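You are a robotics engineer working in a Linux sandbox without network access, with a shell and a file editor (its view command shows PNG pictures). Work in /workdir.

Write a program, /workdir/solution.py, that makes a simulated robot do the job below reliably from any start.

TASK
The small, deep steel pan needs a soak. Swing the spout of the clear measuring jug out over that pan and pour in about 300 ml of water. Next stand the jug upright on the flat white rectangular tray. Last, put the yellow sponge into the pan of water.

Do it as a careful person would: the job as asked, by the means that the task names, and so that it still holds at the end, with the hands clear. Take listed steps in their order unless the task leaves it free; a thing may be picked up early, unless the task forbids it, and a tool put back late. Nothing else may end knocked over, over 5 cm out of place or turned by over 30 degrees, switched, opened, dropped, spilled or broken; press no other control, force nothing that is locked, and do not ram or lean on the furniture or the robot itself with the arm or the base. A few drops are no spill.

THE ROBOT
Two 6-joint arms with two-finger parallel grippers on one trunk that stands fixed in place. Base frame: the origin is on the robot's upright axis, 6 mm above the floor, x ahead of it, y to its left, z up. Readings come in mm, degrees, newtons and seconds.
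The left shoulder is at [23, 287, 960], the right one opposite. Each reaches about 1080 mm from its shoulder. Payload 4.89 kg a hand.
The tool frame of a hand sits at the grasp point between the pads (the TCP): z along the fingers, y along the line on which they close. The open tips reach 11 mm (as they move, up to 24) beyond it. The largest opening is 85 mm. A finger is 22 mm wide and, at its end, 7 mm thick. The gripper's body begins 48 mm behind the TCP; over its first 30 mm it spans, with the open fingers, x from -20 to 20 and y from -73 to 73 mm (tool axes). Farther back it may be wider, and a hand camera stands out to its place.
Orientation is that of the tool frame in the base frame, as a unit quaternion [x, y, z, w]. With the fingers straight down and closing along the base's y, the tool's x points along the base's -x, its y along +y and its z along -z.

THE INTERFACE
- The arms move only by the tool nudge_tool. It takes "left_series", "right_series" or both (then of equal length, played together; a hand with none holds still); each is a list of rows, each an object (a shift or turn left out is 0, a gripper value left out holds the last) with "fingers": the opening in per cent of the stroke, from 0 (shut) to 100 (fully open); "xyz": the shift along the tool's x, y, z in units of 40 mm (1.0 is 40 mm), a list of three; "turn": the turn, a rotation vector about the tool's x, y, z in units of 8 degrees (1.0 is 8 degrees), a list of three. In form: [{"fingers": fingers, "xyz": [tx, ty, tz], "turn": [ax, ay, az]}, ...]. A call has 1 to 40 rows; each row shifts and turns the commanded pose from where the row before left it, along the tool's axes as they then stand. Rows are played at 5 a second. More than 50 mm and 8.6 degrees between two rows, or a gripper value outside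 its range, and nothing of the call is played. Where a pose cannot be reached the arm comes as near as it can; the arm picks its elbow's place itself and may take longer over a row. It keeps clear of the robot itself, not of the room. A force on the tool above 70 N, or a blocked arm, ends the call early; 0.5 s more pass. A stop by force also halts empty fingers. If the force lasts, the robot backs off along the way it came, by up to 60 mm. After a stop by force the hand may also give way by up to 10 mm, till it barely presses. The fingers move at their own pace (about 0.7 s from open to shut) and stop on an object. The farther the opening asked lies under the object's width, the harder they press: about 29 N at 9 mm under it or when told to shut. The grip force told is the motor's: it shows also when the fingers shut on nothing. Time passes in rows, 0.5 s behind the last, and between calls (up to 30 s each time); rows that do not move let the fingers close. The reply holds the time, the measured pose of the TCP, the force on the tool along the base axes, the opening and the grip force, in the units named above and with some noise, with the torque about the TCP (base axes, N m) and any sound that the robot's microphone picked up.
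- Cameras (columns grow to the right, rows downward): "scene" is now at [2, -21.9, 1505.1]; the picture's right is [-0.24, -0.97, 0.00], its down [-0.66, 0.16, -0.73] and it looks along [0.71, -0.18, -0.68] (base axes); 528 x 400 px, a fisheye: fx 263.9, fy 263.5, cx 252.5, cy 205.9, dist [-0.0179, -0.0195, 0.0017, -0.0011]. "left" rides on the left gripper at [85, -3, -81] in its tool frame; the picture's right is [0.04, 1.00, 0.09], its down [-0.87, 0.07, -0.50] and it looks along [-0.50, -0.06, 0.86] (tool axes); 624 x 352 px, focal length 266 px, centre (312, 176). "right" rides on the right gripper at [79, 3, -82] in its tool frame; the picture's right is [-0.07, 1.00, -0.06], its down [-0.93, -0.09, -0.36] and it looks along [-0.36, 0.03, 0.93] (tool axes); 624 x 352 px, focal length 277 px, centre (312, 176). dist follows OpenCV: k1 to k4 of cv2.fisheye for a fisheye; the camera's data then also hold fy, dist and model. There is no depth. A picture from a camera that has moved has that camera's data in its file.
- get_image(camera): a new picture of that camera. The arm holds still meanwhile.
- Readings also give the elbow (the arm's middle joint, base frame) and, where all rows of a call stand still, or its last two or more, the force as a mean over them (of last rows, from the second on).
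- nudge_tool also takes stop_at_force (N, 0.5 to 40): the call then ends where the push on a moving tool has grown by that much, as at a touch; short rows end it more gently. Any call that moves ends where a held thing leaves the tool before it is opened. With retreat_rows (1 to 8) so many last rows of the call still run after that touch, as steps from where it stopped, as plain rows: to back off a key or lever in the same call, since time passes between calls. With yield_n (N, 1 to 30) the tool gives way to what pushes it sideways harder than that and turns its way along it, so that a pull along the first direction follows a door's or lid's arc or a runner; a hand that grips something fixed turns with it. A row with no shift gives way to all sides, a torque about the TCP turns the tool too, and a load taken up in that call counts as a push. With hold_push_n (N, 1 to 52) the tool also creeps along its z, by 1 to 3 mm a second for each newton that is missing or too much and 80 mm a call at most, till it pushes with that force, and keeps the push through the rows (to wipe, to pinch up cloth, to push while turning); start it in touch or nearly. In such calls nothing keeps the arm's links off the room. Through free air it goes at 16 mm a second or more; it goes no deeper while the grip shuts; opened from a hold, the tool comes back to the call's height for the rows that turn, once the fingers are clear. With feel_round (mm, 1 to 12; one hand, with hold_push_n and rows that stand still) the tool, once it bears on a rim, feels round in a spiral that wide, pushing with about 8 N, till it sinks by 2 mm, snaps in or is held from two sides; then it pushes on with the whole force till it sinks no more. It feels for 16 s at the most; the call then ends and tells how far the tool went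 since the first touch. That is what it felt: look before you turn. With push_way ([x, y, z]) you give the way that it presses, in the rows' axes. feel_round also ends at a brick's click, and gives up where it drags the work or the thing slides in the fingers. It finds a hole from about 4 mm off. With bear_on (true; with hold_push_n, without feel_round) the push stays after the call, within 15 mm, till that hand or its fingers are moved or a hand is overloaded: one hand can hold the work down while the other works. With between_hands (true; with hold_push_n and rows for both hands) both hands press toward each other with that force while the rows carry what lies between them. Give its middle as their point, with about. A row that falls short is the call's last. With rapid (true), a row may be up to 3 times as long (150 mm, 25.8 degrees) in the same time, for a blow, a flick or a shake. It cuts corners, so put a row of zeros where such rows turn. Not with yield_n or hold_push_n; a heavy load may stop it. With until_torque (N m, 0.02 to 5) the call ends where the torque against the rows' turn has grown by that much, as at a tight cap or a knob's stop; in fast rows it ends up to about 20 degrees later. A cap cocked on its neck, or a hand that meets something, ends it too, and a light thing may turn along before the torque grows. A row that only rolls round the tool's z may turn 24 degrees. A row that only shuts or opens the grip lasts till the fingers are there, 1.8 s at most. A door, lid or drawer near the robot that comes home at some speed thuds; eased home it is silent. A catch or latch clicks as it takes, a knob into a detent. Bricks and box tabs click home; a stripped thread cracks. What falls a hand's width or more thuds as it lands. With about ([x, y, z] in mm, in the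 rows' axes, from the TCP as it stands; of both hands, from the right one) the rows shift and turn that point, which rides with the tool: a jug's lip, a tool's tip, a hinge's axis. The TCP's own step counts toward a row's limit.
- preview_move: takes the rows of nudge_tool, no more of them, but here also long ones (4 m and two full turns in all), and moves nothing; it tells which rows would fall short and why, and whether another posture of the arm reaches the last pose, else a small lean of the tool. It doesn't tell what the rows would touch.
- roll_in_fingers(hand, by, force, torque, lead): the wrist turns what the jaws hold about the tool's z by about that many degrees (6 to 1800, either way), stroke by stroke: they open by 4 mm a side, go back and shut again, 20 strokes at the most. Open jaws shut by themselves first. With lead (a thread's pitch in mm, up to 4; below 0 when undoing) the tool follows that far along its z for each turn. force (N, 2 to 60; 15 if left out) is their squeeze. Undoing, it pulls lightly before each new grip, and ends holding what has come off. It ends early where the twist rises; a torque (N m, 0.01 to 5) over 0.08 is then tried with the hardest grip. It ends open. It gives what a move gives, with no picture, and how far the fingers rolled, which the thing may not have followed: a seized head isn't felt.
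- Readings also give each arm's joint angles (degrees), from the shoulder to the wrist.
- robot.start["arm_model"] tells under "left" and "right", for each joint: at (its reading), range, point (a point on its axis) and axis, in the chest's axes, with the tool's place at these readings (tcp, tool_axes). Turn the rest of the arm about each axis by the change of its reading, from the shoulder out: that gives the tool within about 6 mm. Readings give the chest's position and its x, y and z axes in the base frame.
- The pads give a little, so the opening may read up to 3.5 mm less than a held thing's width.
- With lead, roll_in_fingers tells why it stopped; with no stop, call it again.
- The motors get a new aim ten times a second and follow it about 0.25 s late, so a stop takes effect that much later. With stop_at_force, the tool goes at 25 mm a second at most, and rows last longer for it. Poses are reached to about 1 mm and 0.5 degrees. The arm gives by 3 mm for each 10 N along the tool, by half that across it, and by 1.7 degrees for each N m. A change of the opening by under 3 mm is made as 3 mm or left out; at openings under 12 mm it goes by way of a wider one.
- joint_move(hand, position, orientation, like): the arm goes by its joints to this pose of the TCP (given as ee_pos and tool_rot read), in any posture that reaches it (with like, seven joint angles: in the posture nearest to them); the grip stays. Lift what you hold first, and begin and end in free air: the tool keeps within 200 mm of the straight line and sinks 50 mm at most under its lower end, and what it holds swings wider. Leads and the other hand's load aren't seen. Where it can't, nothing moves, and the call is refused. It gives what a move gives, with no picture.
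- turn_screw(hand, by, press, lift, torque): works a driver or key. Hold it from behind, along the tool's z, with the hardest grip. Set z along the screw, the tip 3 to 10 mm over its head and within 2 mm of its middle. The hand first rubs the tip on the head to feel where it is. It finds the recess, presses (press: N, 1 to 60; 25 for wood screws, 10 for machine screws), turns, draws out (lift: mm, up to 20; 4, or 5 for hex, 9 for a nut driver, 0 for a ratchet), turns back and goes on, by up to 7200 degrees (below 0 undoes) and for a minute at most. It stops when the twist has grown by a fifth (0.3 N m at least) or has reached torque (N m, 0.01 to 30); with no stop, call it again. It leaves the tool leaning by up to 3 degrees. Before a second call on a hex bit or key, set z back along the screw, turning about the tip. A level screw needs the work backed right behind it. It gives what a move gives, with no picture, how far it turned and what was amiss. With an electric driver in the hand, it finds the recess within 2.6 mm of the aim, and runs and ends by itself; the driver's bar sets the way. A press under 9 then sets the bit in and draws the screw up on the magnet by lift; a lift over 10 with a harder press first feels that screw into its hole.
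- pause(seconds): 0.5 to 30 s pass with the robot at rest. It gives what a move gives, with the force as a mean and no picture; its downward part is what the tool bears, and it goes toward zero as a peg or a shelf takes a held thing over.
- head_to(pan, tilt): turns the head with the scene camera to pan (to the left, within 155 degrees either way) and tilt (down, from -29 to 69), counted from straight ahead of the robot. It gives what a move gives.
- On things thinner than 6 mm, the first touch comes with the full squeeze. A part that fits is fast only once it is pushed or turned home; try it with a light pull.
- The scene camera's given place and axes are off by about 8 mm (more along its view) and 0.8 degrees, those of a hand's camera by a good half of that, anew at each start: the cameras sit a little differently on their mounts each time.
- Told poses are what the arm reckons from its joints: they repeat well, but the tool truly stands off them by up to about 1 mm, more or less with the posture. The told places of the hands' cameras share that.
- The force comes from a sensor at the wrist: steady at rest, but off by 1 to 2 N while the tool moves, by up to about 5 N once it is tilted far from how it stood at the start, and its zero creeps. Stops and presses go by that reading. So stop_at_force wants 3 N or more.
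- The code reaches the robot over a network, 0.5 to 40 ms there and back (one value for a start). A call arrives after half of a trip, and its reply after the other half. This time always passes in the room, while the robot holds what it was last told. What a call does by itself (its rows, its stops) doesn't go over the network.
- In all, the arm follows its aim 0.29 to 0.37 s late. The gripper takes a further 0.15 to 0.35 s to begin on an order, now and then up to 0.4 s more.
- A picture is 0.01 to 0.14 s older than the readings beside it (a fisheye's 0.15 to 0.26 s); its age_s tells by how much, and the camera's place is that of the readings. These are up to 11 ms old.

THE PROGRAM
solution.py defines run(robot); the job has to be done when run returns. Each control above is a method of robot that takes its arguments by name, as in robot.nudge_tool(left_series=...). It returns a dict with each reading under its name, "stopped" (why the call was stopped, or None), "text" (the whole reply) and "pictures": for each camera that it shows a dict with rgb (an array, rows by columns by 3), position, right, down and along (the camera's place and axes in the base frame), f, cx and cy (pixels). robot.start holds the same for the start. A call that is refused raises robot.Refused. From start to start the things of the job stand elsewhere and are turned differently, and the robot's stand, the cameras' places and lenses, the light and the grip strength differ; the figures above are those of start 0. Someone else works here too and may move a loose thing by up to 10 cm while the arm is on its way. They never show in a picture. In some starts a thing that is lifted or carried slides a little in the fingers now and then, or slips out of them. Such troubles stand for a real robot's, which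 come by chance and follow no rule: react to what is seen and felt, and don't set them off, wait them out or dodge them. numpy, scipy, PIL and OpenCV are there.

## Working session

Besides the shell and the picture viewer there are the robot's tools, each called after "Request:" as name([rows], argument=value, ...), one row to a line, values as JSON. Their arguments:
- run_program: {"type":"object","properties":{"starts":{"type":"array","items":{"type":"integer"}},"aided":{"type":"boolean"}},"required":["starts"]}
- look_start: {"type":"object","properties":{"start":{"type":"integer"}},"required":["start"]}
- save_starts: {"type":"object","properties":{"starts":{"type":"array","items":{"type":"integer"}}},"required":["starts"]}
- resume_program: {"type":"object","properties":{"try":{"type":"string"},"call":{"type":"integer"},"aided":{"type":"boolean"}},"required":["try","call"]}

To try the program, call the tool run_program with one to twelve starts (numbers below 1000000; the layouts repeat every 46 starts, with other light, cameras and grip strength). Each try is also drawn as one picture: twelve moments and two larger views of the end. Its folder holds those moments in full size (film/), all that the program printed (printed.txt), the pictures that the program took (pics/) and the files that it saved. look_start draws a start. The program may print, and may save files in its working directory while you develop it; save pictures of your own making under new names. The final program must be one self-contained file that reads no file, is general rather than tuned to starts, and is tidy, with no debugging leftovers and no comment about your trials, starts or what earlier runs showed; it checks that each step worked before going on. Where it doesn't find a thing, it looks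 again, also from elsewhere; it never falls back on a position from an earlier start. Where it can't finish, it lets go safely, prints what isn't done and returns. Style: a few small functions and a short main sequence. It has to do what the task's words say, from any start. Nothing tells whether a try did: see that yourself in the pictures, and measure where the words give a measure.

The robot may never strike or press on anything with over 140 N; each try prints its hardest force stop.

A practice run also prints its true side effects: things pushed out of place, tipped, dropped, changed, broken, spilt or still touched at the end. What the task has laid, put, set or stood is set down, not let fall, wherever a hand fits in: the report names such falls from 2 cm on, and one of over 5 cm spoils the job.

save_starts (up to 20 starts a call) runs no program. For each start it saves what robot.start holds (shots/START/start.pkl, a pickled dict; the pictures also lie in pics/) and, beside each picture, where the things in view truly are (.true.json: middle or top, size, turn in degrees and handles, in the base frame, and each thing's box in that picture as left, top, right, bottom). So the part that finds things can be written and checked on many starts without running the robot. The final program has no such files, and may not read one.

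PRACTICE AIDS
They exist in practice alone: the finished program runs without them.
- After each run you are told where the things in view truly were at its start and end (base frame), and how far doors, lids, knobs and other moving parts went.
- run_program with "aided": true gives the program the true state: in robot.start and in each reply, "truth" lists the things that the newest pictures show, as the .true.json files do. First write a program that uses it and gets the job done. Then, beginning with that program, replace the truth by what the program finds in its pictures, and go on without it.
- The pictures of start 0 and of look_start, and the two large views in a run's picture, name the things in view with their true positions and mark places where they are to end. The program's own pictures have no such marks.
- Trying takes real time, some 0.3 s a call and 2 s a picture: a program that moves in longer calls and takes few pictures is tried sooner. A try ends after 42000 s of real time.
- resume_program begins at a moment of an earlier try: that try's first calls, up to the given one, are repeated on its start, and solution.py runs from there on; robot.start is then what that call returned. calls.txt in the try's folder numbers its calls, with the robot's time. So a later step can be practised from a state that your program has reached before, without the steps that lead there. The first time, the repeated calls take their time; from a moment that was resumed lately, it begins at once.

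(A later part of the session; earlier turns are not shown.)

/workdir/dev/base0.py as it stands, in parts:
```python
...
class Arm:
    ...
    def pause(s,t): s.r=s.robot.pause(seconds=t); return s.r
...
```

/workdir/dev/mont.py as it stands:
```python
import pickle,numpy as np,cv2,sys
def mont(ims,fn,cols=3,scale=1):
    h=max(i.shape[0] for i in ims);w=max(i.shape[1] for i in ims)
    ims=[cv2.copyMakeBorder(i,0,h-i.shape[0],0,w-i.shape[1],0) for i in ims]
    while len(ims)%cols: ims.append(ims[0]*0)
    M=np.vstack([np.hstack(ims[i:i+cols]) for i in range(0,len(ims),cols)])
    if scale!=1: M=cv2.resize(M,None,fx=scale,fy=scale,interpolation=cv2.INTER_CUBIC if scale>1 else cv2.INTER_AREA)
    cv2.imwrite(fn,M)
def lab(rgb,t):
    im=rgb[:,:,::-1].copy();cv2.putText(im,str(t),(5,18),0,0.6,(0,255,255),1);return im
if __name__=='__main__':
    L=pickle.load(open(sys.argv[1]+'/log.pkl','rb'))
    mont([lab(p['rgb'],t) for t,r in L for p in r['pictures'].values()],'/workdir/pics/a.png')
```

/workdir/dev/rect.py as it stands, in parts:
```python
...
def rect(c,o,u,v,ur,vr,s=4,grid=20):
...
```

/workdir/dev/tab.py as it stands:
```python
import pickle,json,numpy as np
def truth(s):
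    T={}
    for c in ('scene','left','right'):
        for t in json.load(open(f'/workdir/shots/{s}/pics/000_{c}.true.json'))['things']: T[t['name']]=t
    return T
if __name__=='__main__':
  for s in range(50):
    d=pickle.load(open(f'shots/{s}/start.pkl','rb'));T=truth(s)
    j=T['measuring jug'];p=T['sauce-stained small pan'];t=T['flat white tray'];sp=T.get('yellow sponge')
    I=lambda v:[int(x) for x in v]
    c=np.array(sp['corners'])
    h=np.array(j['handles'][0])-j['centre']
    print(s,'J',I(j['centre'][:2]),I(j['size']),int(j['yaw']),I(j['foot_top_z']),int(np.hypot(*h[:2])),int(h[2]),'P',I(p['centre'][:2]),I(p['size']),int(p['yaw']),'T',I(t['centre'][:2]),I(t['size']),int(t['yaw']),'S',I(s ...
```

View /workdir/runs/005_start22/film.png

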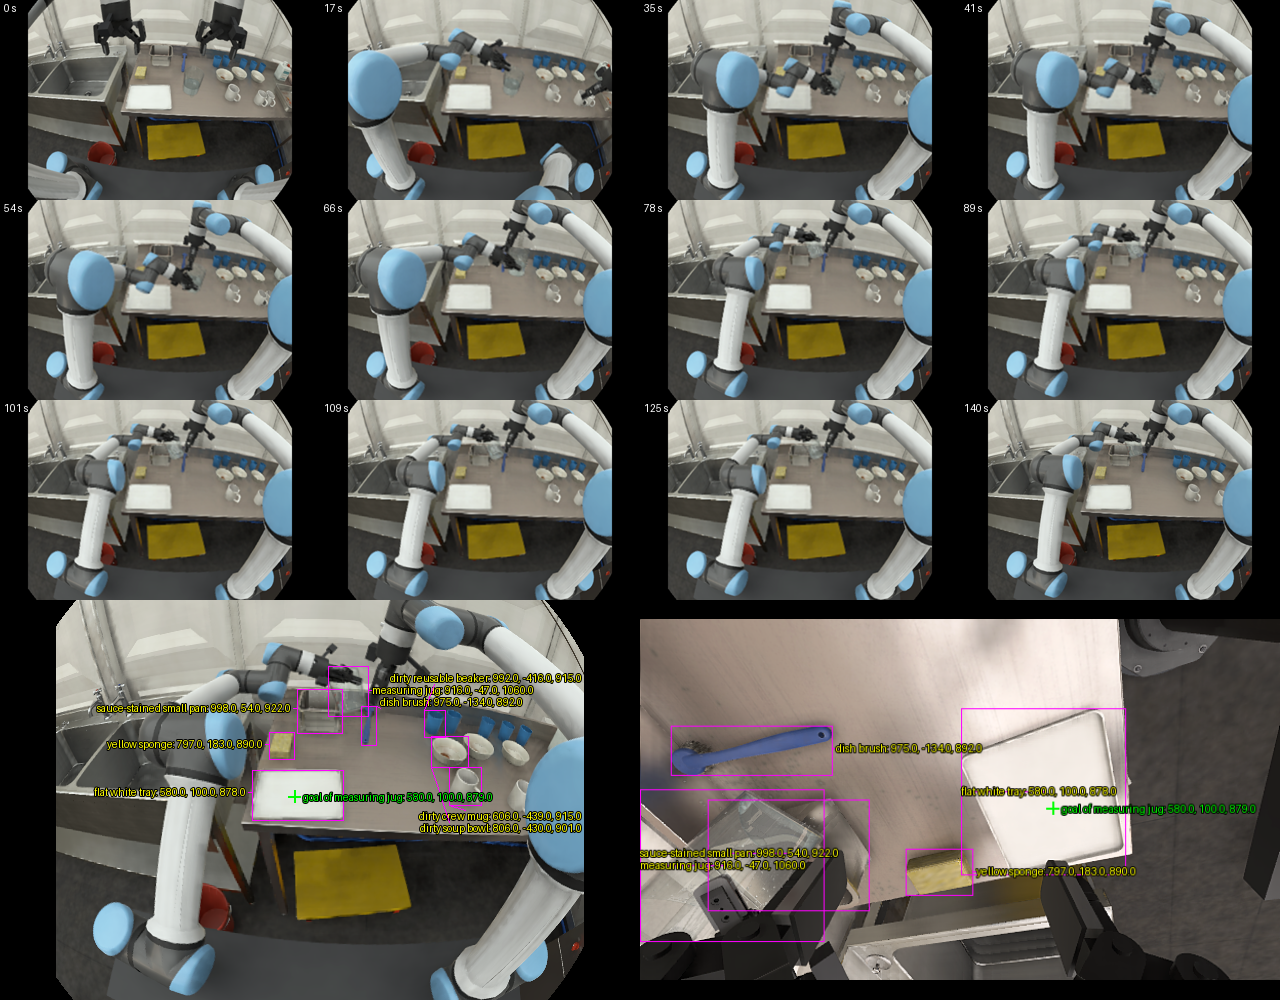

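View /workdir/pics/a.png

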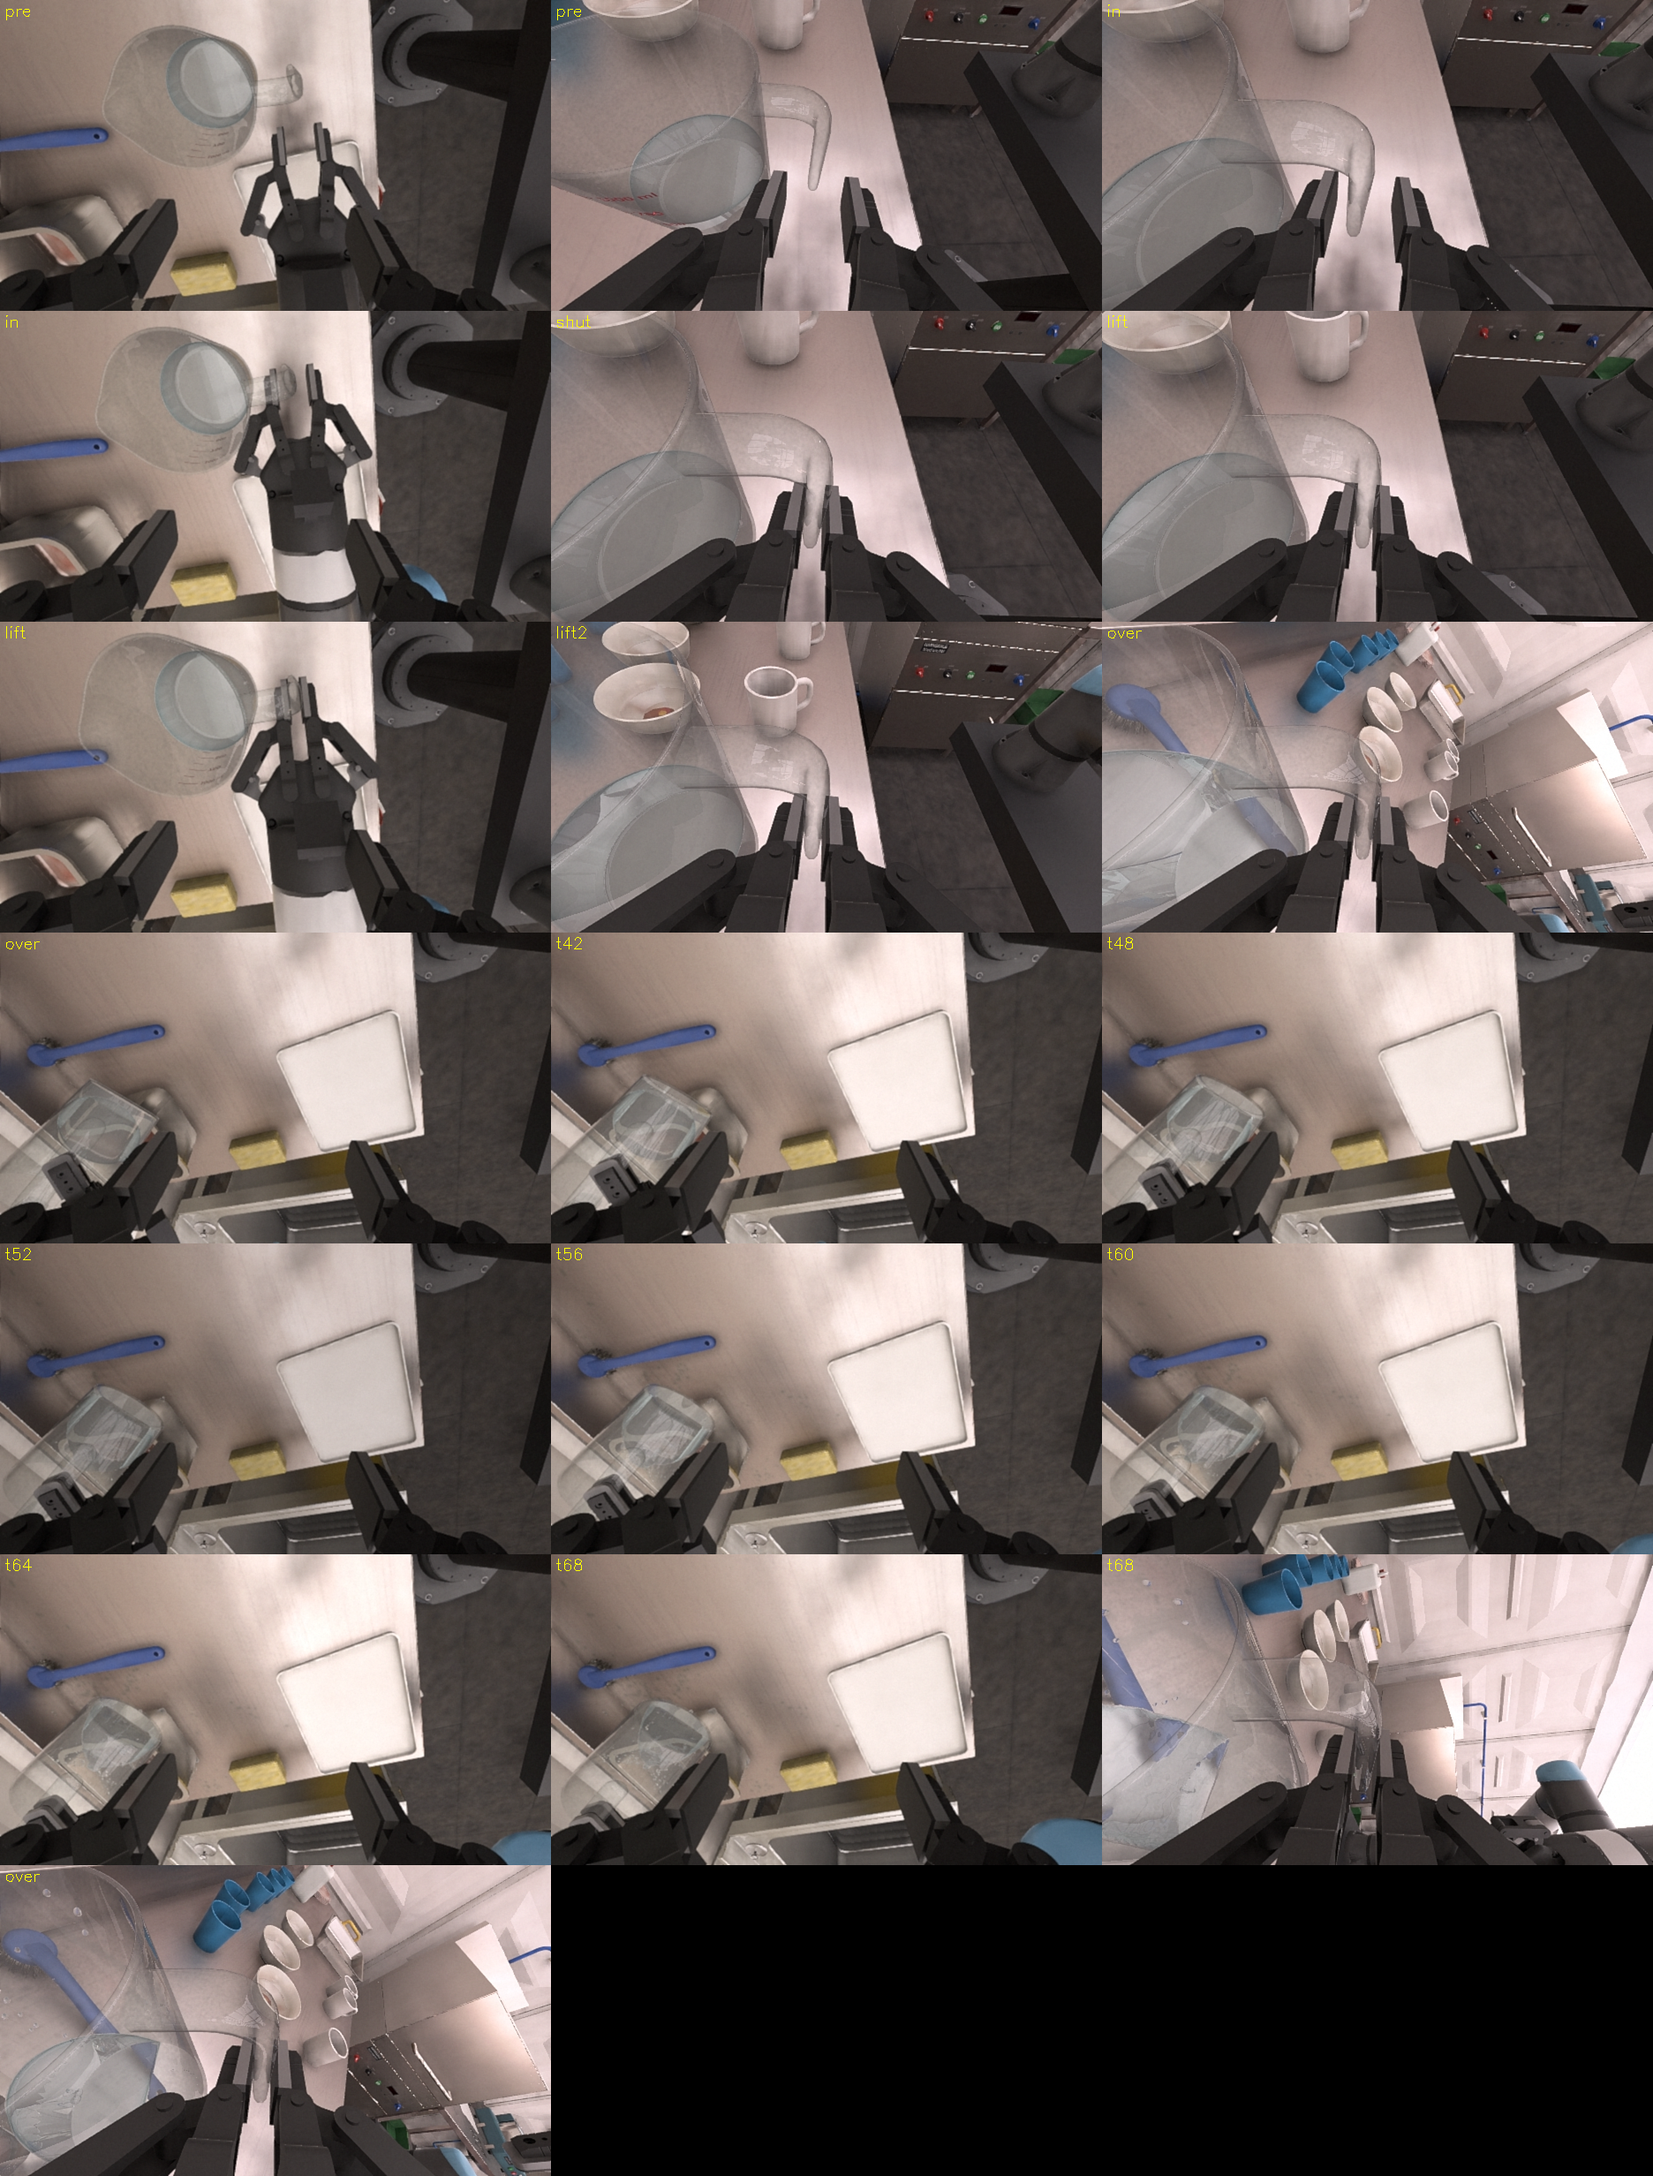

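```bash
cd /workdir/dev; python3 - <<'E'
from rect import *
L=pickle.load(open('/workdir/runs/005_start22/log.pkl','rb'))
P=[list(r['pictures'].values())[0] for t,r in L]
f=lambda i:cv2.resize(P[i]['rgb'][90:330,0:300,::-1],None,fx=2.2,fy=2.2,interpolation=cv2.INTER_CUBIC)
r=L[6][1]
from scipy.spatial.transform import Rotation as Rot
ims=[f(11),f(13),f(16)]
for i in (0,6):
    R=Rot.from_quat(L[i+1 if i==0 else 5][1]['left_tool_rot']).as_matrix();p=np.array(L[i+1 if i==0 else 5][1]['left_ee_pos'])
    ims.append(rect(P[i],p,R[:,1],R[:,2],(-110,110),(-150,40),3))
ims.append(cv2.resize(P[18]['rgb'][0:240,0:300,::-1],None,fx=2.2,fy=2.2,interpolation=cv2.INTER_CUBIC))
mont(ims,'/workdir/pics/a.png')
print(L[16][1]['truth'][:2])
E
```

```text
[{'name': 'measuring jug', 'centre': [927.0, -41.0, 1049.0], 'size': [173.0, 120.0, 145.0], 'yaw': -152.0, 'tilt': 73, 'foot_top_z': [945.0, 1153.0], 'handles': [[913.0, -48.0, 1128.0]]}, {'name': 'sauce-stained small pan', 'centre': [997.0, 53.0, 922.0], 'size': [176.0, 162.0, 100.0], 'yaw': -1.0, 'tilt': 0, 'foot_top_z': [872.0, 972.0]}]
```

View /workdir/pics/a.png

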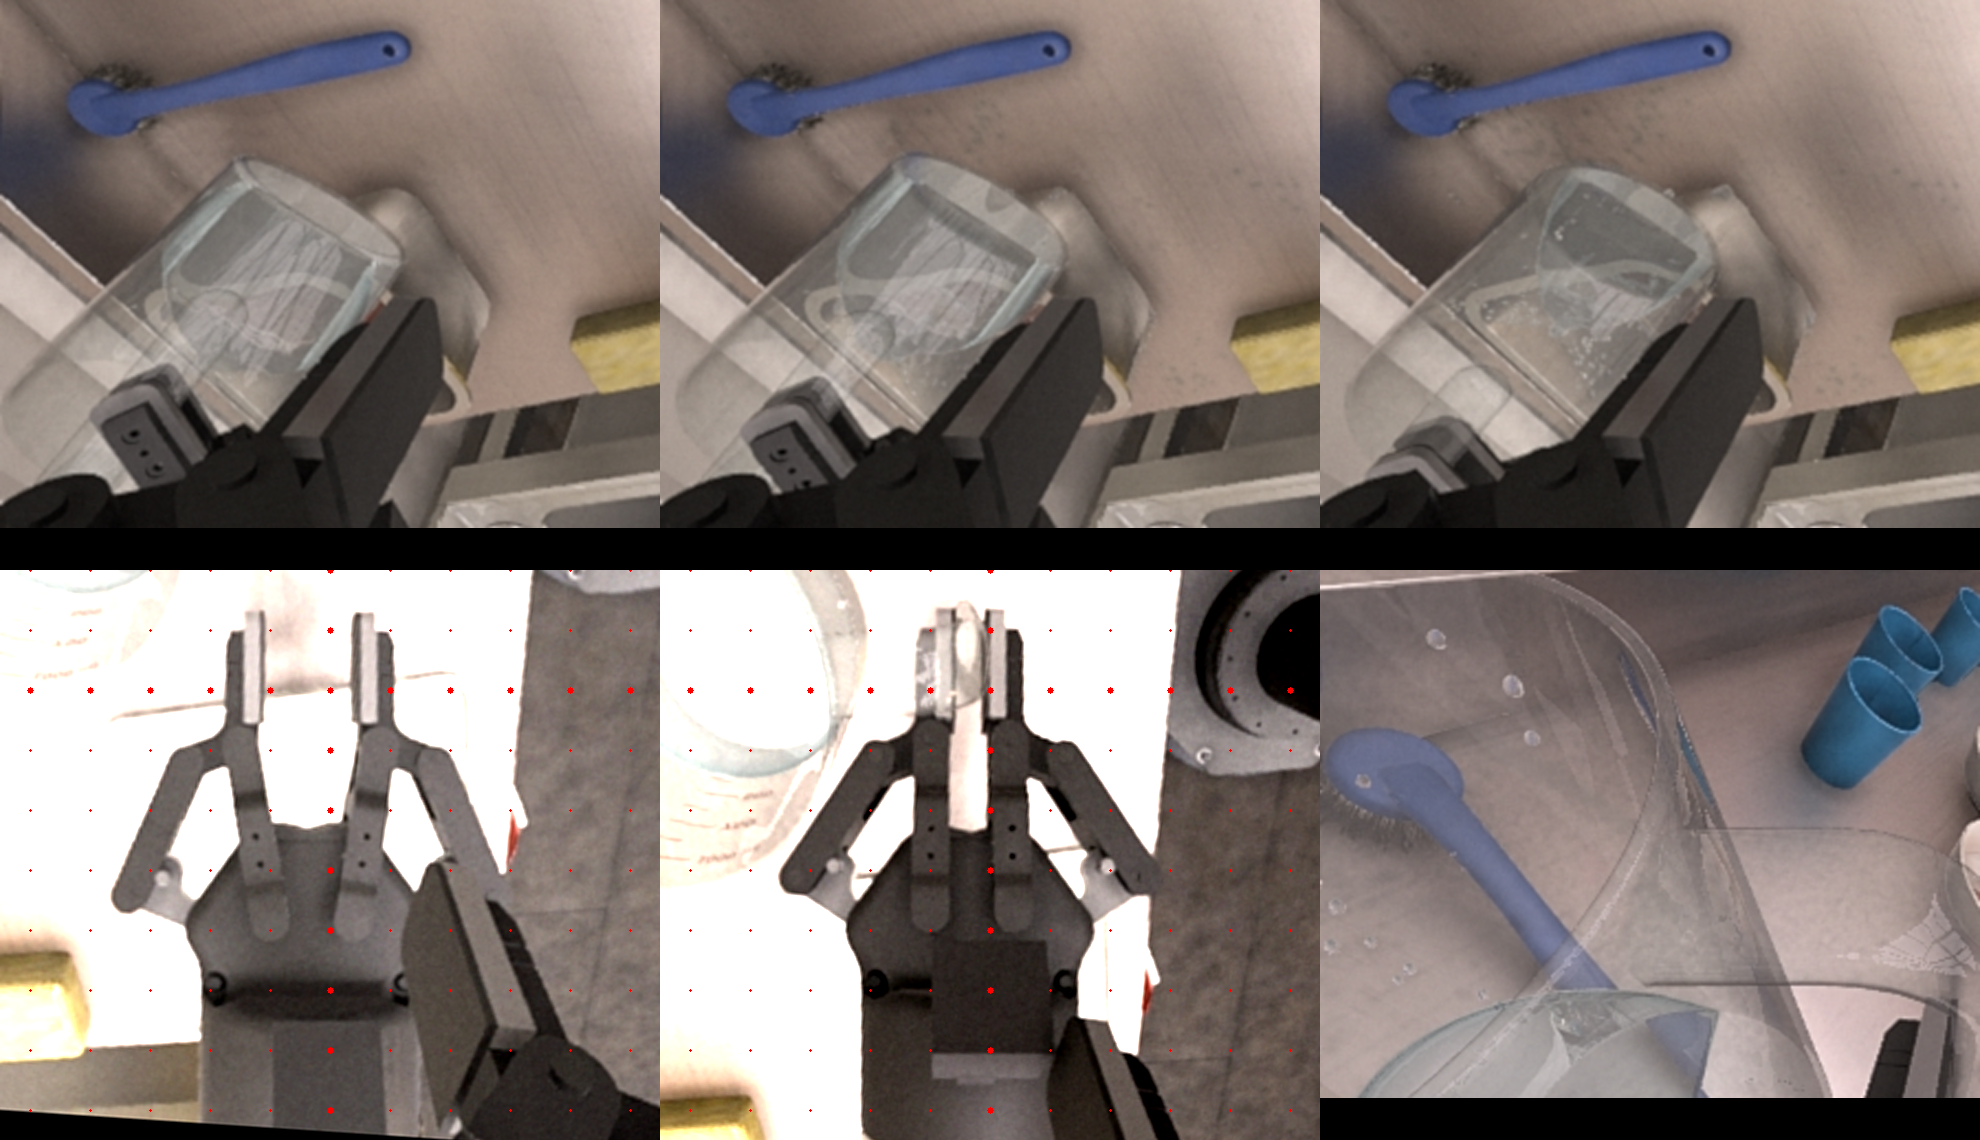

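```bash
cd /workdir; mkdir -p src; cat > src/a_head.py <<'E'
"""Pour 300 ml from the jug into the small pan, stand the jug on the tray, put the sponge in the pan.

Lengths are mm, angles degrees, poses 4x4 matrices in the base frame. A thing's place is
(x, y, z, yaw) of the middle of its foot; the jug's x axis runs from its spout to its handle.
"""
from collections import namedtuple
from itertools import product

import cv2
import numpy as np
from scipy.ndimage import map_coordinates
from scipy.optimize import least_squares
from scipy.spatial.transform import Rotation, Slerp

POUR_ML = 300
TABLE_GUESS = 880                       # only starts the search; the cameras give the true height
JUG_HEIGHT, JUG_RIM, JUG_FOOT = 145, 60, 52
SPOUT = np.array([-70.0, 0, JUG_HEIGHT])
HANDLE_OUT = 96.5                       # from the jug's axis to the middle of the handle's bar
PAN_HEIGHT, PAN_FLANGE, PAN_MOUTH = 100, (96, 89, 32), (85.5, 78.5, 22)   # half sizes, corner radius
TRAY_HEIGHT, TRAY_EDGE = 12, (100, 130, 12)
SPONGE_HEIGHT, SPONGE_TOP = 35, (52.5, 32.5, 5)
CARRY_HEIGHT = 115                      # clears the crockery and the pan
READY_TILT, FULL_TILT = 25, 78
UP = np.array([0.0, 0, 1])


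class Trouble(Exception):
    """A step did not work."""


# ---------------------------------------------------------------- geometry

def heading(angle):
    a = np.radians(angle)
    return np.stack([np.cos(a), np.sin(a), np.zeros_like(a)], -1)


def bearing(vector):
    return np.degrees(np.arctan2(vector[..., 1], vector[..., 0]))


def wrap(angle, period=360):
    return (angle + period / 2) % period - period / 2


def dot(a, b):
    return np.sum(a * b, -1)


def pose(point, axes=np.eye(3)):
    point = np.asarray(point, float)
    result = np.zeros(point.shape[:-1] + (4, 4))
    result[..., :3, :3], result[..., :3, 3], result[..., 3, 3] = axes, point, 1
    return result


def apply(frame, points):
    return points @ np.swapaxes(frame[..., :3, :3], -1, -2) + frame[..., None, :3, 3]


def raised(frame, height):
    return pose(UP * height) @ frame


def place_pose(place):
    """Pose of (x, y, z, yaw), or of (x, y, z, yaw, tilt toward the spout)."""
    place = np.asarray(place, float)
    tilt = place[..., 4] if place.shape[-1] > 4 else 0 * place[..., 3]
    turn = Rotation.from_euler("ZY", np.stack([place[..., 3], -tilt], -1), degrees=True)
    return pose(place[..., :3], turn.as_matrix())


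def tool_axes(way, pitch, camera_up=False):
    """Fingers pointing along a heading, pitched down, closing level."""
    z = heading(way) * np.cos(np.radians(pitch)) - UP * np.sin(np.radians(pitch))
    y = heading(way - 90 if camera_up else way + 90)
    return np.column_stack([np.cross(y, z), y, z])


def gap(a, b):
    """Distance and angle between poses."""
    step = np.linalg.inv(a) @ b
    return (np.linalg.norm(step[..., :3, 3], axis=-1),
            np.degrees(Rotation.from_matrix(step[..., :3, :3]).magnitude()))


def outside(points, shape):
    """Signed distance from a rounded rectangle."""
    d = np.abs(points[..., :2]) - np.array(shape[:2]) + shape[2]
    return np.linalg.norm(np.maximum(d, 0), axis=-1) + np.minimum(d.max(-1), 0) - shape[2]


E
cat > src/b_arm.py <<'E'
# ---------------------------------------------------------------- arms

ARM_BASE = np.array([60.0, -420, 960])  # the right arm's; the left arm is its mirror image
UPPER_ARM, FOREARM, WRIST_ASIDE, WRIST_LINK, TOOL_LENGTH = 425, 392, 134, 100, 242
JOINT_LOW = np.array([-150, -80, 12, 20, 20, -168])
JOINT_HIGH = np.array([150, 100, 156, 255, 150, 168])
PARKED = np.array([-55.0, -25, 90, 65, 90, 0])
HAND_BALLS = np.array([[0, 0, -242, 55], [0, 0, -150, 42], [0, 0, -90, 40],
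                       [0, 60, -65, 15], [0, -60, -65, 15]])
CAMERA_BALL = np.array([[88, 0, -90, 30]])


def mirrored(side, frames):
    flip = np.diag([1, -1 if side == "left" else 1, 1, 1])
    return flip @ frames @ flip


def solve_arm(side, frames):
    """Joint angles (elbow up) for tool poses, and the height of the forearm's end."""
    frames = mirrored(side, frames)
    x, y, z, point = (frames[..., :3, i] for i in range(4))
    wrist = point - TOOL_LENGTH * z - ARM_BASE
    out = np.maximum(np.linalg.norm(wrist[..., :2], axis=-1), WRIST_ASIDE)
    swing = bearing(wrist) - np.degrees(np.arcsin(WRIST_ASIDE / out))
    ahead, aside = heading(swing), heading(swing + 90)
    link = np.cross(z, aside)
    link /= np.linalg.norm(link, axis=-1, keepdims=True) + 1e-9
    end = wrist - WRIST_LINK * link
    r, h = dot(end, ahead), end[..., 2]
    elbow = np.arccos(np.clip((r * r + h * h - UPPER_ARM ** 2 - FOREARM ** 2)
                              / (2 * UPPER_ARM * FOREARM), -1, 1))
    shoulder = np.arctan2(r, h) - np.arctan2(FOREARM * np.sin(elbow), UPPER_ARM + FOREARM * np.cos(elbow))
    nod = np.degrees(shoulder + elbow - np.arctan2(dot(link, ahead), link[..., 2])) + 90
    wag = np.arccos(np.clip(dot(z, aside), -1, 1))
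    roll = np.arctan2(dot(link, y), -dot(link, x))
    joints = [swing, np.degrees(shoulder), np.degrees(elbow), wrap(nod - 100) + 100,
              np.degrees(wag), np.degrees(roll)]
    return np.stack(joints, -1), h + ARM_BASE[2]


def tool_pose(side, joints):
    swing, shoulder, elbow, nod, wag, roll = joints
    aside = heading(swing + 90)

    def leaning(angle):
        return heading(swing) * np.sin(np.radians(angle)) + UP * np.cos(np.radians(angle))

    link = leaning(shoulder + elbow - nod + 90)
    z = np.cross(aside, link) * np.sin(np.radians(wag)) + aside * np.cos(np.radians(wag))
    x = Rotation.from_rotvec(z * roll, degrees=True).apply(-link)
    point = (ARM_BASE + UPPER_ARM * leaning(shoulder) + FOREARM * leaning(shoulder + elbow)
             + WRIST_ASIDE * aside + WRIST_LINK * link + TOOL_LENGTH * z)
    return mirrored(side, pose(point, np.column_stack([x, np.cross(z, x), z])))


def lowest(frames, balls):
    return (apply(frames, balls[:, :3])[..., 2] - balls[:, 3]).min(-1)


def leeway(side, path, table):
    """Degrees left to the nearest joint limit along a path; below 0 if the path can't be used."""
    joints, forearm = solve_arm(side, path)
    if min(forearm.min() - 55, lowest(path, HAND_BALLS).min()) < table + 92:
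        return -99
    if lowest(path, CAMERA_BALL).min() < table + 42:
        return -99
    if len(path) > 1 and np.abs(np.diff(joints, axis=0)).max() > 60:
        return -99
    return min((joints - JOINT_LOW).min(), (JOINT_HIGH - joints).min())


class Hand:
    """One arm, with the pose it was last told to take."""

    def __init__(self, robot, side):
        self.robot, self.side, self.reply = robot, side, robot.start
        self.aim = self.measured()
        self.mount = np.linalg.inv(self.aim) @ camera_pose(robot.start["pictures"][side])
        self.lens_shift = None

    def read(self, name):
        return np.array(self.reply[f"{self.side}_{name}"])

    def measured(self):
        return pose(self.read("ee_pos"), Rotation.from_quat(self.read("tool_rot")).as_matrix())

    def play(self, frames, opening=None, touch=None):
        """One call through these poses. False if a touch stopped it."""
        rows = []
        for before, after in zip([self.aim, *frames], frames):
            step = np.linalg.inv(before) @ after
            turn = Rotation.from_matrix(step[:3, :3]).as_rotvec(degrees=True)
            rows.append({"xyz": (step[:3, 3] / 40).tolist(), "turn": (turn / 8).tolist()})
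            if opening is not None:
                rows[-1]["fingers"] = min(100.0, opening / 0.85)
        options = {"stop_at_force": touch} if touch else {}
        self.reply = self.robot.nudge_tool(**{f"{self.side}_series": rows}, **options)
        distance, angle = gap(frames[-1], self.measured())
        astray = self.reply["stopped"] or distance > 5 or angle > 3
        self.aim = self.measured() if astray else frames[-1]
        if not touch and (self.reply["stopped"] or distance > 15 or angle > 6):
            raise Trouble(f"the {self.side} arm fell short: {self.reply['stopped'] or 'out of reach'}")
        return not self.reply["stopped"]

    def follow(self, path, speed=40, spin=7.5, opening=None, touch=None, ease=True):
        """Move through poses, at most speed mm and spin degrees a row. False if a touch stopped it."""
        path = np.array([self.aim, *path])
        distance, angle = gap(path[:-1], path[1:])
        rows = np.cumsum([0, *(np.maximum(distance / speed, angle / spin) + 1e-6)])
        turning = Slerp(rows, Rotation.from_matrix(path[:, :3, :3]))
        ramp = 4 if ease and not touch else 1
        calls = int(np.ceil(rows[-1] / (40 - ramp)))
        count = int(np.ceil(rows[-1] / calls)) + ramp - 1
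        pace = np.minimum(np.minimum(np.arange(1, count + 1), np.arange(count, 0, -1)), ramp)
        for call in range(calls):
            at = np.minimum((call + np.cumsum(pace) / pace.sum()) / calls, 1) * rows[-1]
            points = np.column_stack([np.interp(at, rows, path[:, i, 3]) for i in range(3)])
            if not self.play(pose(points, turning(at).as_matrix()), opening, touch):
                return False
        return True

    def travel(self, goal, table, opening=None):
        """Go to a far pose by even joint motion, above everything on the table."""
        ends, _ = solve_arm(self.side, np.array([self.aim, goal]))
        path = np.array([tool_pose(self.side, joints) for joints in np.linspace(*ends, 30)])
        low = lowest(path, np.vstack([HAND_BALLS, CAMERA_BALL, [0, 0, 0, 30]]))
        floor = np.minimum(table + JUG_HEIGHT + 40, np.linspace(low[0], low[-1], 30))
        path[:, 2, 3] += np.maximum(floor - low, 0)
        self.follow(path[1:], opening=opening)

    def park(self, table):
        goal = tool_pose(self.side, PARKED)
        if gap(self.aim, goal)[0] > 10:
            self.travel(goal, table)

    def grip(self, opening):
        """Set the fingers and give the opening they came to."""
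        self.play([self.aim] * 3, opening)
        return float(self.read("gripper_width"))

    def load(self):
        """The downward force on the tool in grams, sensor offset included."""
        self.reply = self.robot.pause(seconds=2)
        return -self.read("mean force")[2] / 0.00981


E
cat > src/d_plan.py <<'E'
# ---------------------------------------------------------------- planning

Plan = namedtuple("Plan", "score side hold goal")   # hold: the tool's pose in the held thing's frame
BACK_OFF = pose([0, 0, -65])


def handle_holds():
    """Grips on the handle's bar from either side, one finger between bar and jug."""
    for way, camera_up, pitch in product((90, -90), (False, True), (30, 38, 46)):
        axes = tool_axes(way, pitch, camera_up)
        yield pose(np.array([HANDLE_OUT, 0, 105 - 0.45 * pitch]) - 10 * axes[:, 2], axes)


def free_of(things, points, margin):
    """Whether points keep clear of round things (x, y, radius), seen from above."""
    return all(np.linalg.norm(points[..., :2] - thing[:2], axis=-1).min() > thing[2] + margin
               for thing in things)


def stand_leeway(side, hold, place, crockery):
    """Leeway for taking or leaving the jug where it stands."""
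    grip = place_pose(place[:4]) @ hold
    path = np.array([raised(grip @ BACK_OFF, CARRY_HEIGHT), grip @ BACK_OFF, grip,
                     raised(grip, CARRY_HEIGHT)])
    camera_low = lowest(grip, CAMERA_BALL) < place[2] + CARRY_HEIGHT
    if camera_low and not free_of(crockery, apply(path, CAMERA_BALL[:, :3]), 35):
        return -99
    return leeway(side, path, place[2])


def lifted(place):
    return np.array([place[0], place[1], place[2] + CARRY_HEIGHT, place[3], 0])


def carry_route(side, hold, start, goal, table):
    """Leeway and jug places for carrying it, turned whichever way round suits the arm."""
    turn = wrap(goal[3] - start[3])
    routes = []
    for swing in (turn, turn - np.copysign(360, turn)):
        places = np.linspace(start, [*goal[:3], start[3] + swing, goal[4]], 25)
        routes.append((leeway(side, place_pose(places) @ hold, table), places))
    return max(routes, key=lambda route: route[0])


def pour_places(pan, yaw, tilts):
    """Jug places that keep the spout low over the pan's mouth and the body clear of its flange."""
    ray = np.arange(60.0, 130)[:, None] * heading(yaw - pan[3])
    edge = 60 + np.argmax(outside(ray, PAN_FLANGE) > 0)
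    spout = pan[:3] + heading(yaw) * (edge - 70) + UP * PAN_HEIGHT
    body = np.vstack([heading(np.arange(0.0, 360, 12)) * np.interp(z, [0, JUG_HEIGHT], [JUG_FOOT, JUG_RIM])
                      + UP * z for z in np.linspace(0, JUG_HEIGHT, 30)] + [SPOUT])
    places = []
    for tilt in tilts:
        axes = place_pose([0, 0, 0, yaw, tilt])[:3, :3]
        foot = spout - axes @ SPOUT
        points = apply(np.linalg.inv(place_pose(pan)) @ pose(foot, axes), body)
        floor = np.clip(PAN_HEIGHT + 15 - 2 * (outside(points, PAN_FLANGE) - 4), 55, PAN_HEIGHT + 15)
        places.append([*(foot + UP * (floor - points[:, 2]).max()), yaw, tilt])
    return np.array(places)


def pour_options(pan):
    return [pour_places(pan, yaw, np.linspace(READY_TILT, FULL_TILT, 6)) for yaw in range(0, 360, 10)]


def pour_leeway(side, hold, places, pan):
    """Leeway for a pour; jug and hand must not reach out past the pan, where a wall may be."""
    jugs = place_pose(places)
    parts = [(apply(jugs, np.array([[0, 0, 0], [0, 0, JUG_HEIGHT]])), JUG_RIM),
             (apply(jugs @ hold, np.vstack([HAND_BALLS, CAMERA_BALL])[:, :3]), 40)]
    limit = np.linalg.norm(pan[:2]) + 65
    if any(np.linalg.norm(points[..., :2], axis=-1).max() + size > limit for points, size in parts):
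        return -99
    return leeway(side, jugs @ hold, pan[2])


def best_goal(side, hold, start, goals, table):
    """Of (leeway, place) goals, the one with most leeway on the way there and least turning."""
    plans = []
    for room, goal in goals:
        if room > 0:
            way, places = carry_route(side, hold, start, goal, table)
            if way > 0:
                plans.append(Plan(min(room, way, 25) - abs(places[-1, 3] - start[3]) / 60, side, hold, goal))
    return best(plans)


def best(plans):
    return max((plan for plan in plans if plan), key=lambda plan: plan.score, default=None)


def plan_pour(side, hold, start, pan, options, room=99):
    goals = [(min(room, pour_leeway(side, hold, places, pan)), places[0]) for places in options]
    return best_goal(side, hold, start, goals, pan[2])


def plan_stand(side, hold, start, spot, crockery, yaws=range(0, 360, 15)):
    places = [np.array([*spot[:3], yaw]) for yaw in yaws]
    goals = [(stand_leeway(side, hold, place, crockery), lifted(place)) for place in places
             if free_of(crockery, place[:3] + heading(place[3]) * HANDLE_OUT, 10)]
    return best_goal(side, hold, start, goals, spot[2])


def jug_grips(jug, crockery):
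    for side, hold in product(("left", "right"), handle_holds()):
        room = stand_leeway(side, hold, jug, crockery)
        if room > 0:
            yield room, side, hold


def plan_jug(jug, pan, tray, crockery, options):
    """The best grip that does both the pour and the move to the tray."""
    plans = [plan_pour(side, hold, lifted(jug), pan, options, room)
             for room, side, hold in jug_grips(jug, crockery)]
    for plan in sorted(filter(None, plans), key=lambda plan: -plan.score):
        if plan.score > 2 and plan_stand(plan.side, plan.hold, plan.goal, tray, crockery):
            return plan
    return None


def plan_turn(jug, pan, tray, crockery, options):
    """A grip that turns the jug where it stands, so that another grip can pour."""
    plans = []
    for yaw in range(0, 360, 20):
        later = plan_jug(np.array([*jug[:3], yaw]), pan, tray, crockery, options)
        for room, side, hold in jug_grips(jug, crockery) if later else ():
            plan = plan_stand(side, hold, lifted(jug), jug, crockery, [yaw])
            plans.append(plan and plan._replace(score=min(plan.score, room, later.score)))
    return best(plans)


def sponge_clearance(hold, place, pan):
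    """Room between the pan's wall and the sponge or the opened gripper."""
    quarter = np.array([[11, 50, 16], [8, 68, -28], [8, 73, -72], [20, 42, -50], [38, 20, -85], [38, 20, -120]])
    gripper = np.vstack([quarter * [sx, sy, 1] for sx, sy in product((1, -1), repeat=2)])
    corners = np.array([[sx * SPONGE_TOP[0], sy * SPONGE_TOP[1], 0] for sx, sy in product((1, -1), repeat=2)])
    points = apply(np.linalg.inv(place_pose(pan)) @ place_pose(place), np.vstack([apply(hold, gripper), corners]))
    depth = PAN_HEIGHT - points[:, 2]
    return np.maximum(-outside(points, PAN_MOUTH) - 0.07 * depth, -depth).min()


def plan_drop(side, hold, start, pan):
    """Where and which way round the held sponge goes into the pan."""
    plans = []
    for swing, ahead in product(range(-100, 101, 5), (0, 6)):
        yaw = start[3] + swing
        place = np.array([*(pan[:3] + heading(yaw) * ahead + UP * 11), yaw])
        above = [end + [0, 0, 140, 0] for end in (start, place)]
        room = leeway(side, place_pose([start, *np.linspace(*above, 8), place]) @ hold, pan[2] - 40)
        if room > 0:
            score = min(room, 15) / 2 + min(sponge_clearance(hold, place, pan), 15) - abs(swing) / 100
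            plans.append(Plan(score, side, hold, place))
    return best(plans)


def plan_sponge(sponge, pan, sides):
    """The best grip across the sponge's width, leaning as far as the reach to the pan needs."""
    holds = [pose([-4, 0, SPONGE_HEIGHT - 4], tool_axes(0, pitch, True)) for pitch in (80, 70, 62, 55, 48)]
    return best(plan_drop(side, hold, sponge, pan) for side, hold in product(sides, holds))


E
cat > src/c_stub.py <<'E'
def camera_pose(picture):
    axes = np.column_stack([picture["right"], picture["down"], picture["along"]])
    return pose(picture["position"], Rotation.from_matrix(axes).as_matrix())

def true_places(things):
    out={}
    for t in things:
        n=t['name']
        if 'corners' in t:
            c=np.array(t['corners']); e=max((c[1]-c[0],c[2]-c[1]),key=np.linalg.norm)
            b=bearing(np.array(t['centre'])); out['sponge' if 'sponge' in n else n]=np.array([*t['centre'][:2],t['top_z']-35,b+wrap(bearing(e)-b,180)])
        elif 'foot_top_z' in t:
            p=np.array([*t['centre'][:2],t['foot_top_z'][0],t['yaw']],float)
            if 'jug' in n:
                p[:3]-=16.5*heading(t['yaw']); out['jug']=p
            elif 'small pan' in n: out['pan']=p
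            elif 'white tray' in n: out['tray']=p
            else: out[n]=p
    return out
E
cat > dev/plantest.py <<'E'
import time
for f in ('a_head','b_arm','c_stub','d_plan'): exec(open(f'/workdir/src/{f}.py').read())
from tab import truth
def desc(p):
    if p is None: return 'NONE'
    z=p.hold[:3,2]
    return f"{p.side} way{bearing(z):.0f} pitch{np.degrees(np.arcsin(-z[2])):.0f} {'up' if p.hold[2,0]>0 else 'dn'} score{p.score:.0f} yaw{p.goal[3]:.0f}"
for s in range(46):
    T=true_places(truth(s).values());t=time.time()
    cro=[np.array([*T['pan'][:2],115])]
    n=T['sponge'][3]
    for d in ((-190,-620),(0,-600)): cro.append(np.array([*(T['sponge'][:3]+heading(n)*d[0]+heading(n+90)*d[1])[:2],70]))
    o=pour_options(T['pan'])
    p=plan_jug(T['jug'],T['pan'],T['tray'],cro,o)
    q=None if p else plan_turn(T['jug'],T['pan'],T['tray'],cro,o)
    sp=plan_sponge(T['sponge'],T['pan'],('left','right'))
    print(s,int(T['jug'][3]),desc(p),'' if p else desc(q),'| S',desc(sp),sp and round(sponge_clearance(sp.hold,sp.goal,T['pan']),1),round(time.time()-t,1))
E
cd dev; python3 plantest.py
```

```text
0 65 NONE NONE | S NONE None 0.7
1 113 NONE right way-90 pitch46 dn score19 yaw180 | S NONE None 0.9
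2 -49 NONE right way90 pitch38 up score6 yaw300 | S NONE None 0.8
3 -4 right way-90 pitch46 dn score14 yaw100  | S left way0 pitch80 up score11 yaw-0 11.5 0.3
4 -122 left way90 pitch38 dn score25 yaw250  | S right way0 pitch48 up score-5 yaw-0 -8.3 0.3
5 163 left way90 pitch38 dn score17 yaw250  | S NONE None 0.2
6 -22 left way90 pitch46 dn score16 yaw310  | S NONE None 0.2
7 55 right way-90 pitch38 dn score13 yaw120  | S right way0 pitch48 up score-7 yaw3 -8.4 0.2
8 -89 left way90 pitch46 dn score25 yaw270  | S NONE None 0.2
9 -30 right way-90 pitch38 dn score5 yaw120  | S NONE None 0.2
10 79 right way-90 pitch38 dn score19 yaw120  | S right way0 pitch55 up score-3 yaw7 -3.6 0.2
11 -17 right way-90 pitch46 dn score5 yaw100  | S right way0 pitch55 up score6 yaw-28 -0.9 0.2
12 -11 NONE right way-90 pitch46 dn score5 yaw140 | S NONE None 0.9
13 -164 right way-90 pitch46 up score10 yaw60  | S right way0 pitch80 up score19 yaw-131 12.6 0.2
14 16 NONE right way-90 pitch46 dn score9 yaw160 | S NONE None 0.8
15 -7 NONE left way-90 pitch38 up score15 yaw20 | S right way0 pitch55 up score4 yaw-6 -3.6 1.0
16 -145 NONE left way90 pitch38 dn score17 yaw160 | S right way0 pitch55 up score3 yaw-9 -0.9 1.0
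17 -134 left way90 pitch38 dn score24 yaw250  | S right way0 pitch55 up score-3 yaw6 -3.6 0.2
18 43 right way-90 pitch46 dn score13 yaw110  | S right way0 pitch48 up score-1 yaw-12 -6.5 0.2
19 98 right way-90 pitch46 dn score11 yaw100  | S right way0 pitch70 up score14 yaw-17 6.9 0.2
20 -75 NONE right way90 pitch46 dn score19 yaw240 | S NONE None 0.8
21 -123 left way90 pitch38 dn score16 yaw240  | S right way0 pitch48 up score-4 yaw-1 -6.5 0.2
22 175 left way90 pitch38 dn score17 yaw250  | S NONE None 0.2
23 170 left way90 pitch38 dn score19 yaw240  | S right way0 pitch55 up score6 yaw-21 -0.9 0.2
24 -4 right way-90 pitch46 dn score14 yaw110  | S right way0 pitch55 up score3 yaw-5 -0.7 0.2
25 141 left way90 pitch38 dn score16 yaw240  | S right way0 pitch62 up score7 yaw1 5.4 0.3
26 153 left way90 pitch46 dn score23 yaw270  | S NONE None 0.3
27 9 NONE right way90 pitch46 up score15 yaw180 | S NONE None 0.9
28 -129 left way90 pitch38 dn score21 yaw250  | S right way0 pitch55 up score2 yaw-1 -1.0 0.2
29 -141 left way90 pitch38 dn score24 yaw260  | S NONE None 0.2
30 169 left way90 pitch38 dn score20 yaw250  | S right way0 pitch48 up score-3 yaw-15 -9.8 0.2
31 -28 NONE right way90 pitch46 up score-1 yaw280 | S NONE None 0.8
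32 -163 left way90 pitch38 dn score24 yaw250  | S right way0 pitch62 up score12 yaw-12 4.9 0.3
33 129 NONE right way-90 pitch46 up score11 yaw240 | S NONE None 0.9
34 -56 right way-90 pitch46 dn score6 yaw100  | S right way0 pitch62 up score12 yaw-9 6.2 0.2
35 -31 right way-90 pitch38 dn score5 yaw120  | S right way0 pitch48 up score-13 yaw3 -13.2 0.2
36 142 left way90 pitch38 dn score16 yaw250  | S NONE None 0.3
37 156 right way-90 pitch46 dn score24 yaw90  | S right way0 pitch55 up score11 yaw-49 4.7 0.3
38 -12 right way-90 pitch38 dn score6 yaw110  | S right way0 pitch48 up score-4 yaw-1 -5.9 0.2
39 169 left way90 pitch46 dn score23 yaw260  | S right way0 pitch48 up score-2 yaw7 -2.8 0.3
40 107 NONE right way-90 pitch46 dn score17 yaw200 | S NONE None 1.0
41 81 NONE right way-90 pitch38 dn score13 yaw200 | S NONE None 0.9
42 82 NONE right way-90 pitch46 up score8 yaw240 | S NONE None 1.0
43 77 right way-90 pitch38 dn score12 yaw120  | S right way0 pitch48 up score-12 yaw6 -13.3 0.2
44 126 NONE right way-90 pitch46 dn score22 yaw200 | S NONE None 0.8
45 -162 left way90 pitch38 dn score18 yaw250  | S NONE None 0.3
```

```bash
cd /workdir; cat > dev/p3.py <<'E'
import pickle
LOG=[]
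def run(robot):
    l,r=Hand(robot,'left'),Hand(robot,'right')
    def snap(tag,cam):
        x=robot.get_image(camera=cam); x['L']=l.measured(); x['R']=r.measured(); LOG.append((tag,x))
    try:
        r.park(880); l.park(880)
        robot.head_to(pan=0,tilt=40); snap('scene','scene')
        l.travel(pose([600,100,1100],tool_axes(0,90)),880)
        R=tool_axes(90,20); r.travel(pose([600,-150,1220],R),880)
        snap('side','right')
        l.travel(pose([600,100,1100],tool_axes(-90,90)),880); l.grip(74); snap('front','right')
        l.grip(85)
        r.park(880)
        A=pose([850,0,1130],tool_axes(-20,30)); B=A@pose([0,0,0],Rotation.from_euler('z',40,degrees=True).as_matrix()); B[:3,3]+=[10,40,30]
        Cc=A@pose([0,0,0],Rotation.from_euler('z',4,degrees=True).as_matrix()); Cc[:3,3]+=[1,4,3]
        D=pose([600,-100,1130],tool_axes(-70,40))
        def w(tag):
            m=l.load(); print(tag,l.reply['clock'],round(m),l.read('mean force'),l.read('torque'),l.read('ee_pos'))
        l.travel(A,880); w('first'); w('again')
        for i in range(2):
            l.follow([B,A]); w('fromB')
            l.follow([D]); l.follow([A]); w('fromD')
            l.follow([Cc]); l.follow([A]); w('D-C')
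            l.follow([B]); l.follow([A]); w('B'); l.follow([Cc]); l.follow([A]); w('B-C')
            l.follow([D]); l.follow([raised(A,20)]); l.follow([A]); w('D-up')
            l.follow([B]); l.follow([raised(A,20)]); l.follow([A]); w('B-up')
            l.follow([raised(A,20)]); l.follow([A]); w('up')
            l.follow([raised(A,-20)]); l.follow([A]); w('down')
        for i in range(4): robot.pause(seconds=10); w('rest')
    finally: pickle.dump(LOG,open('log.pkl','wb'))
E
cat src/a_head.py src/b_arm.py src/c_stub.py dev/p3.py > solution.py
```

```text
(no output)
```

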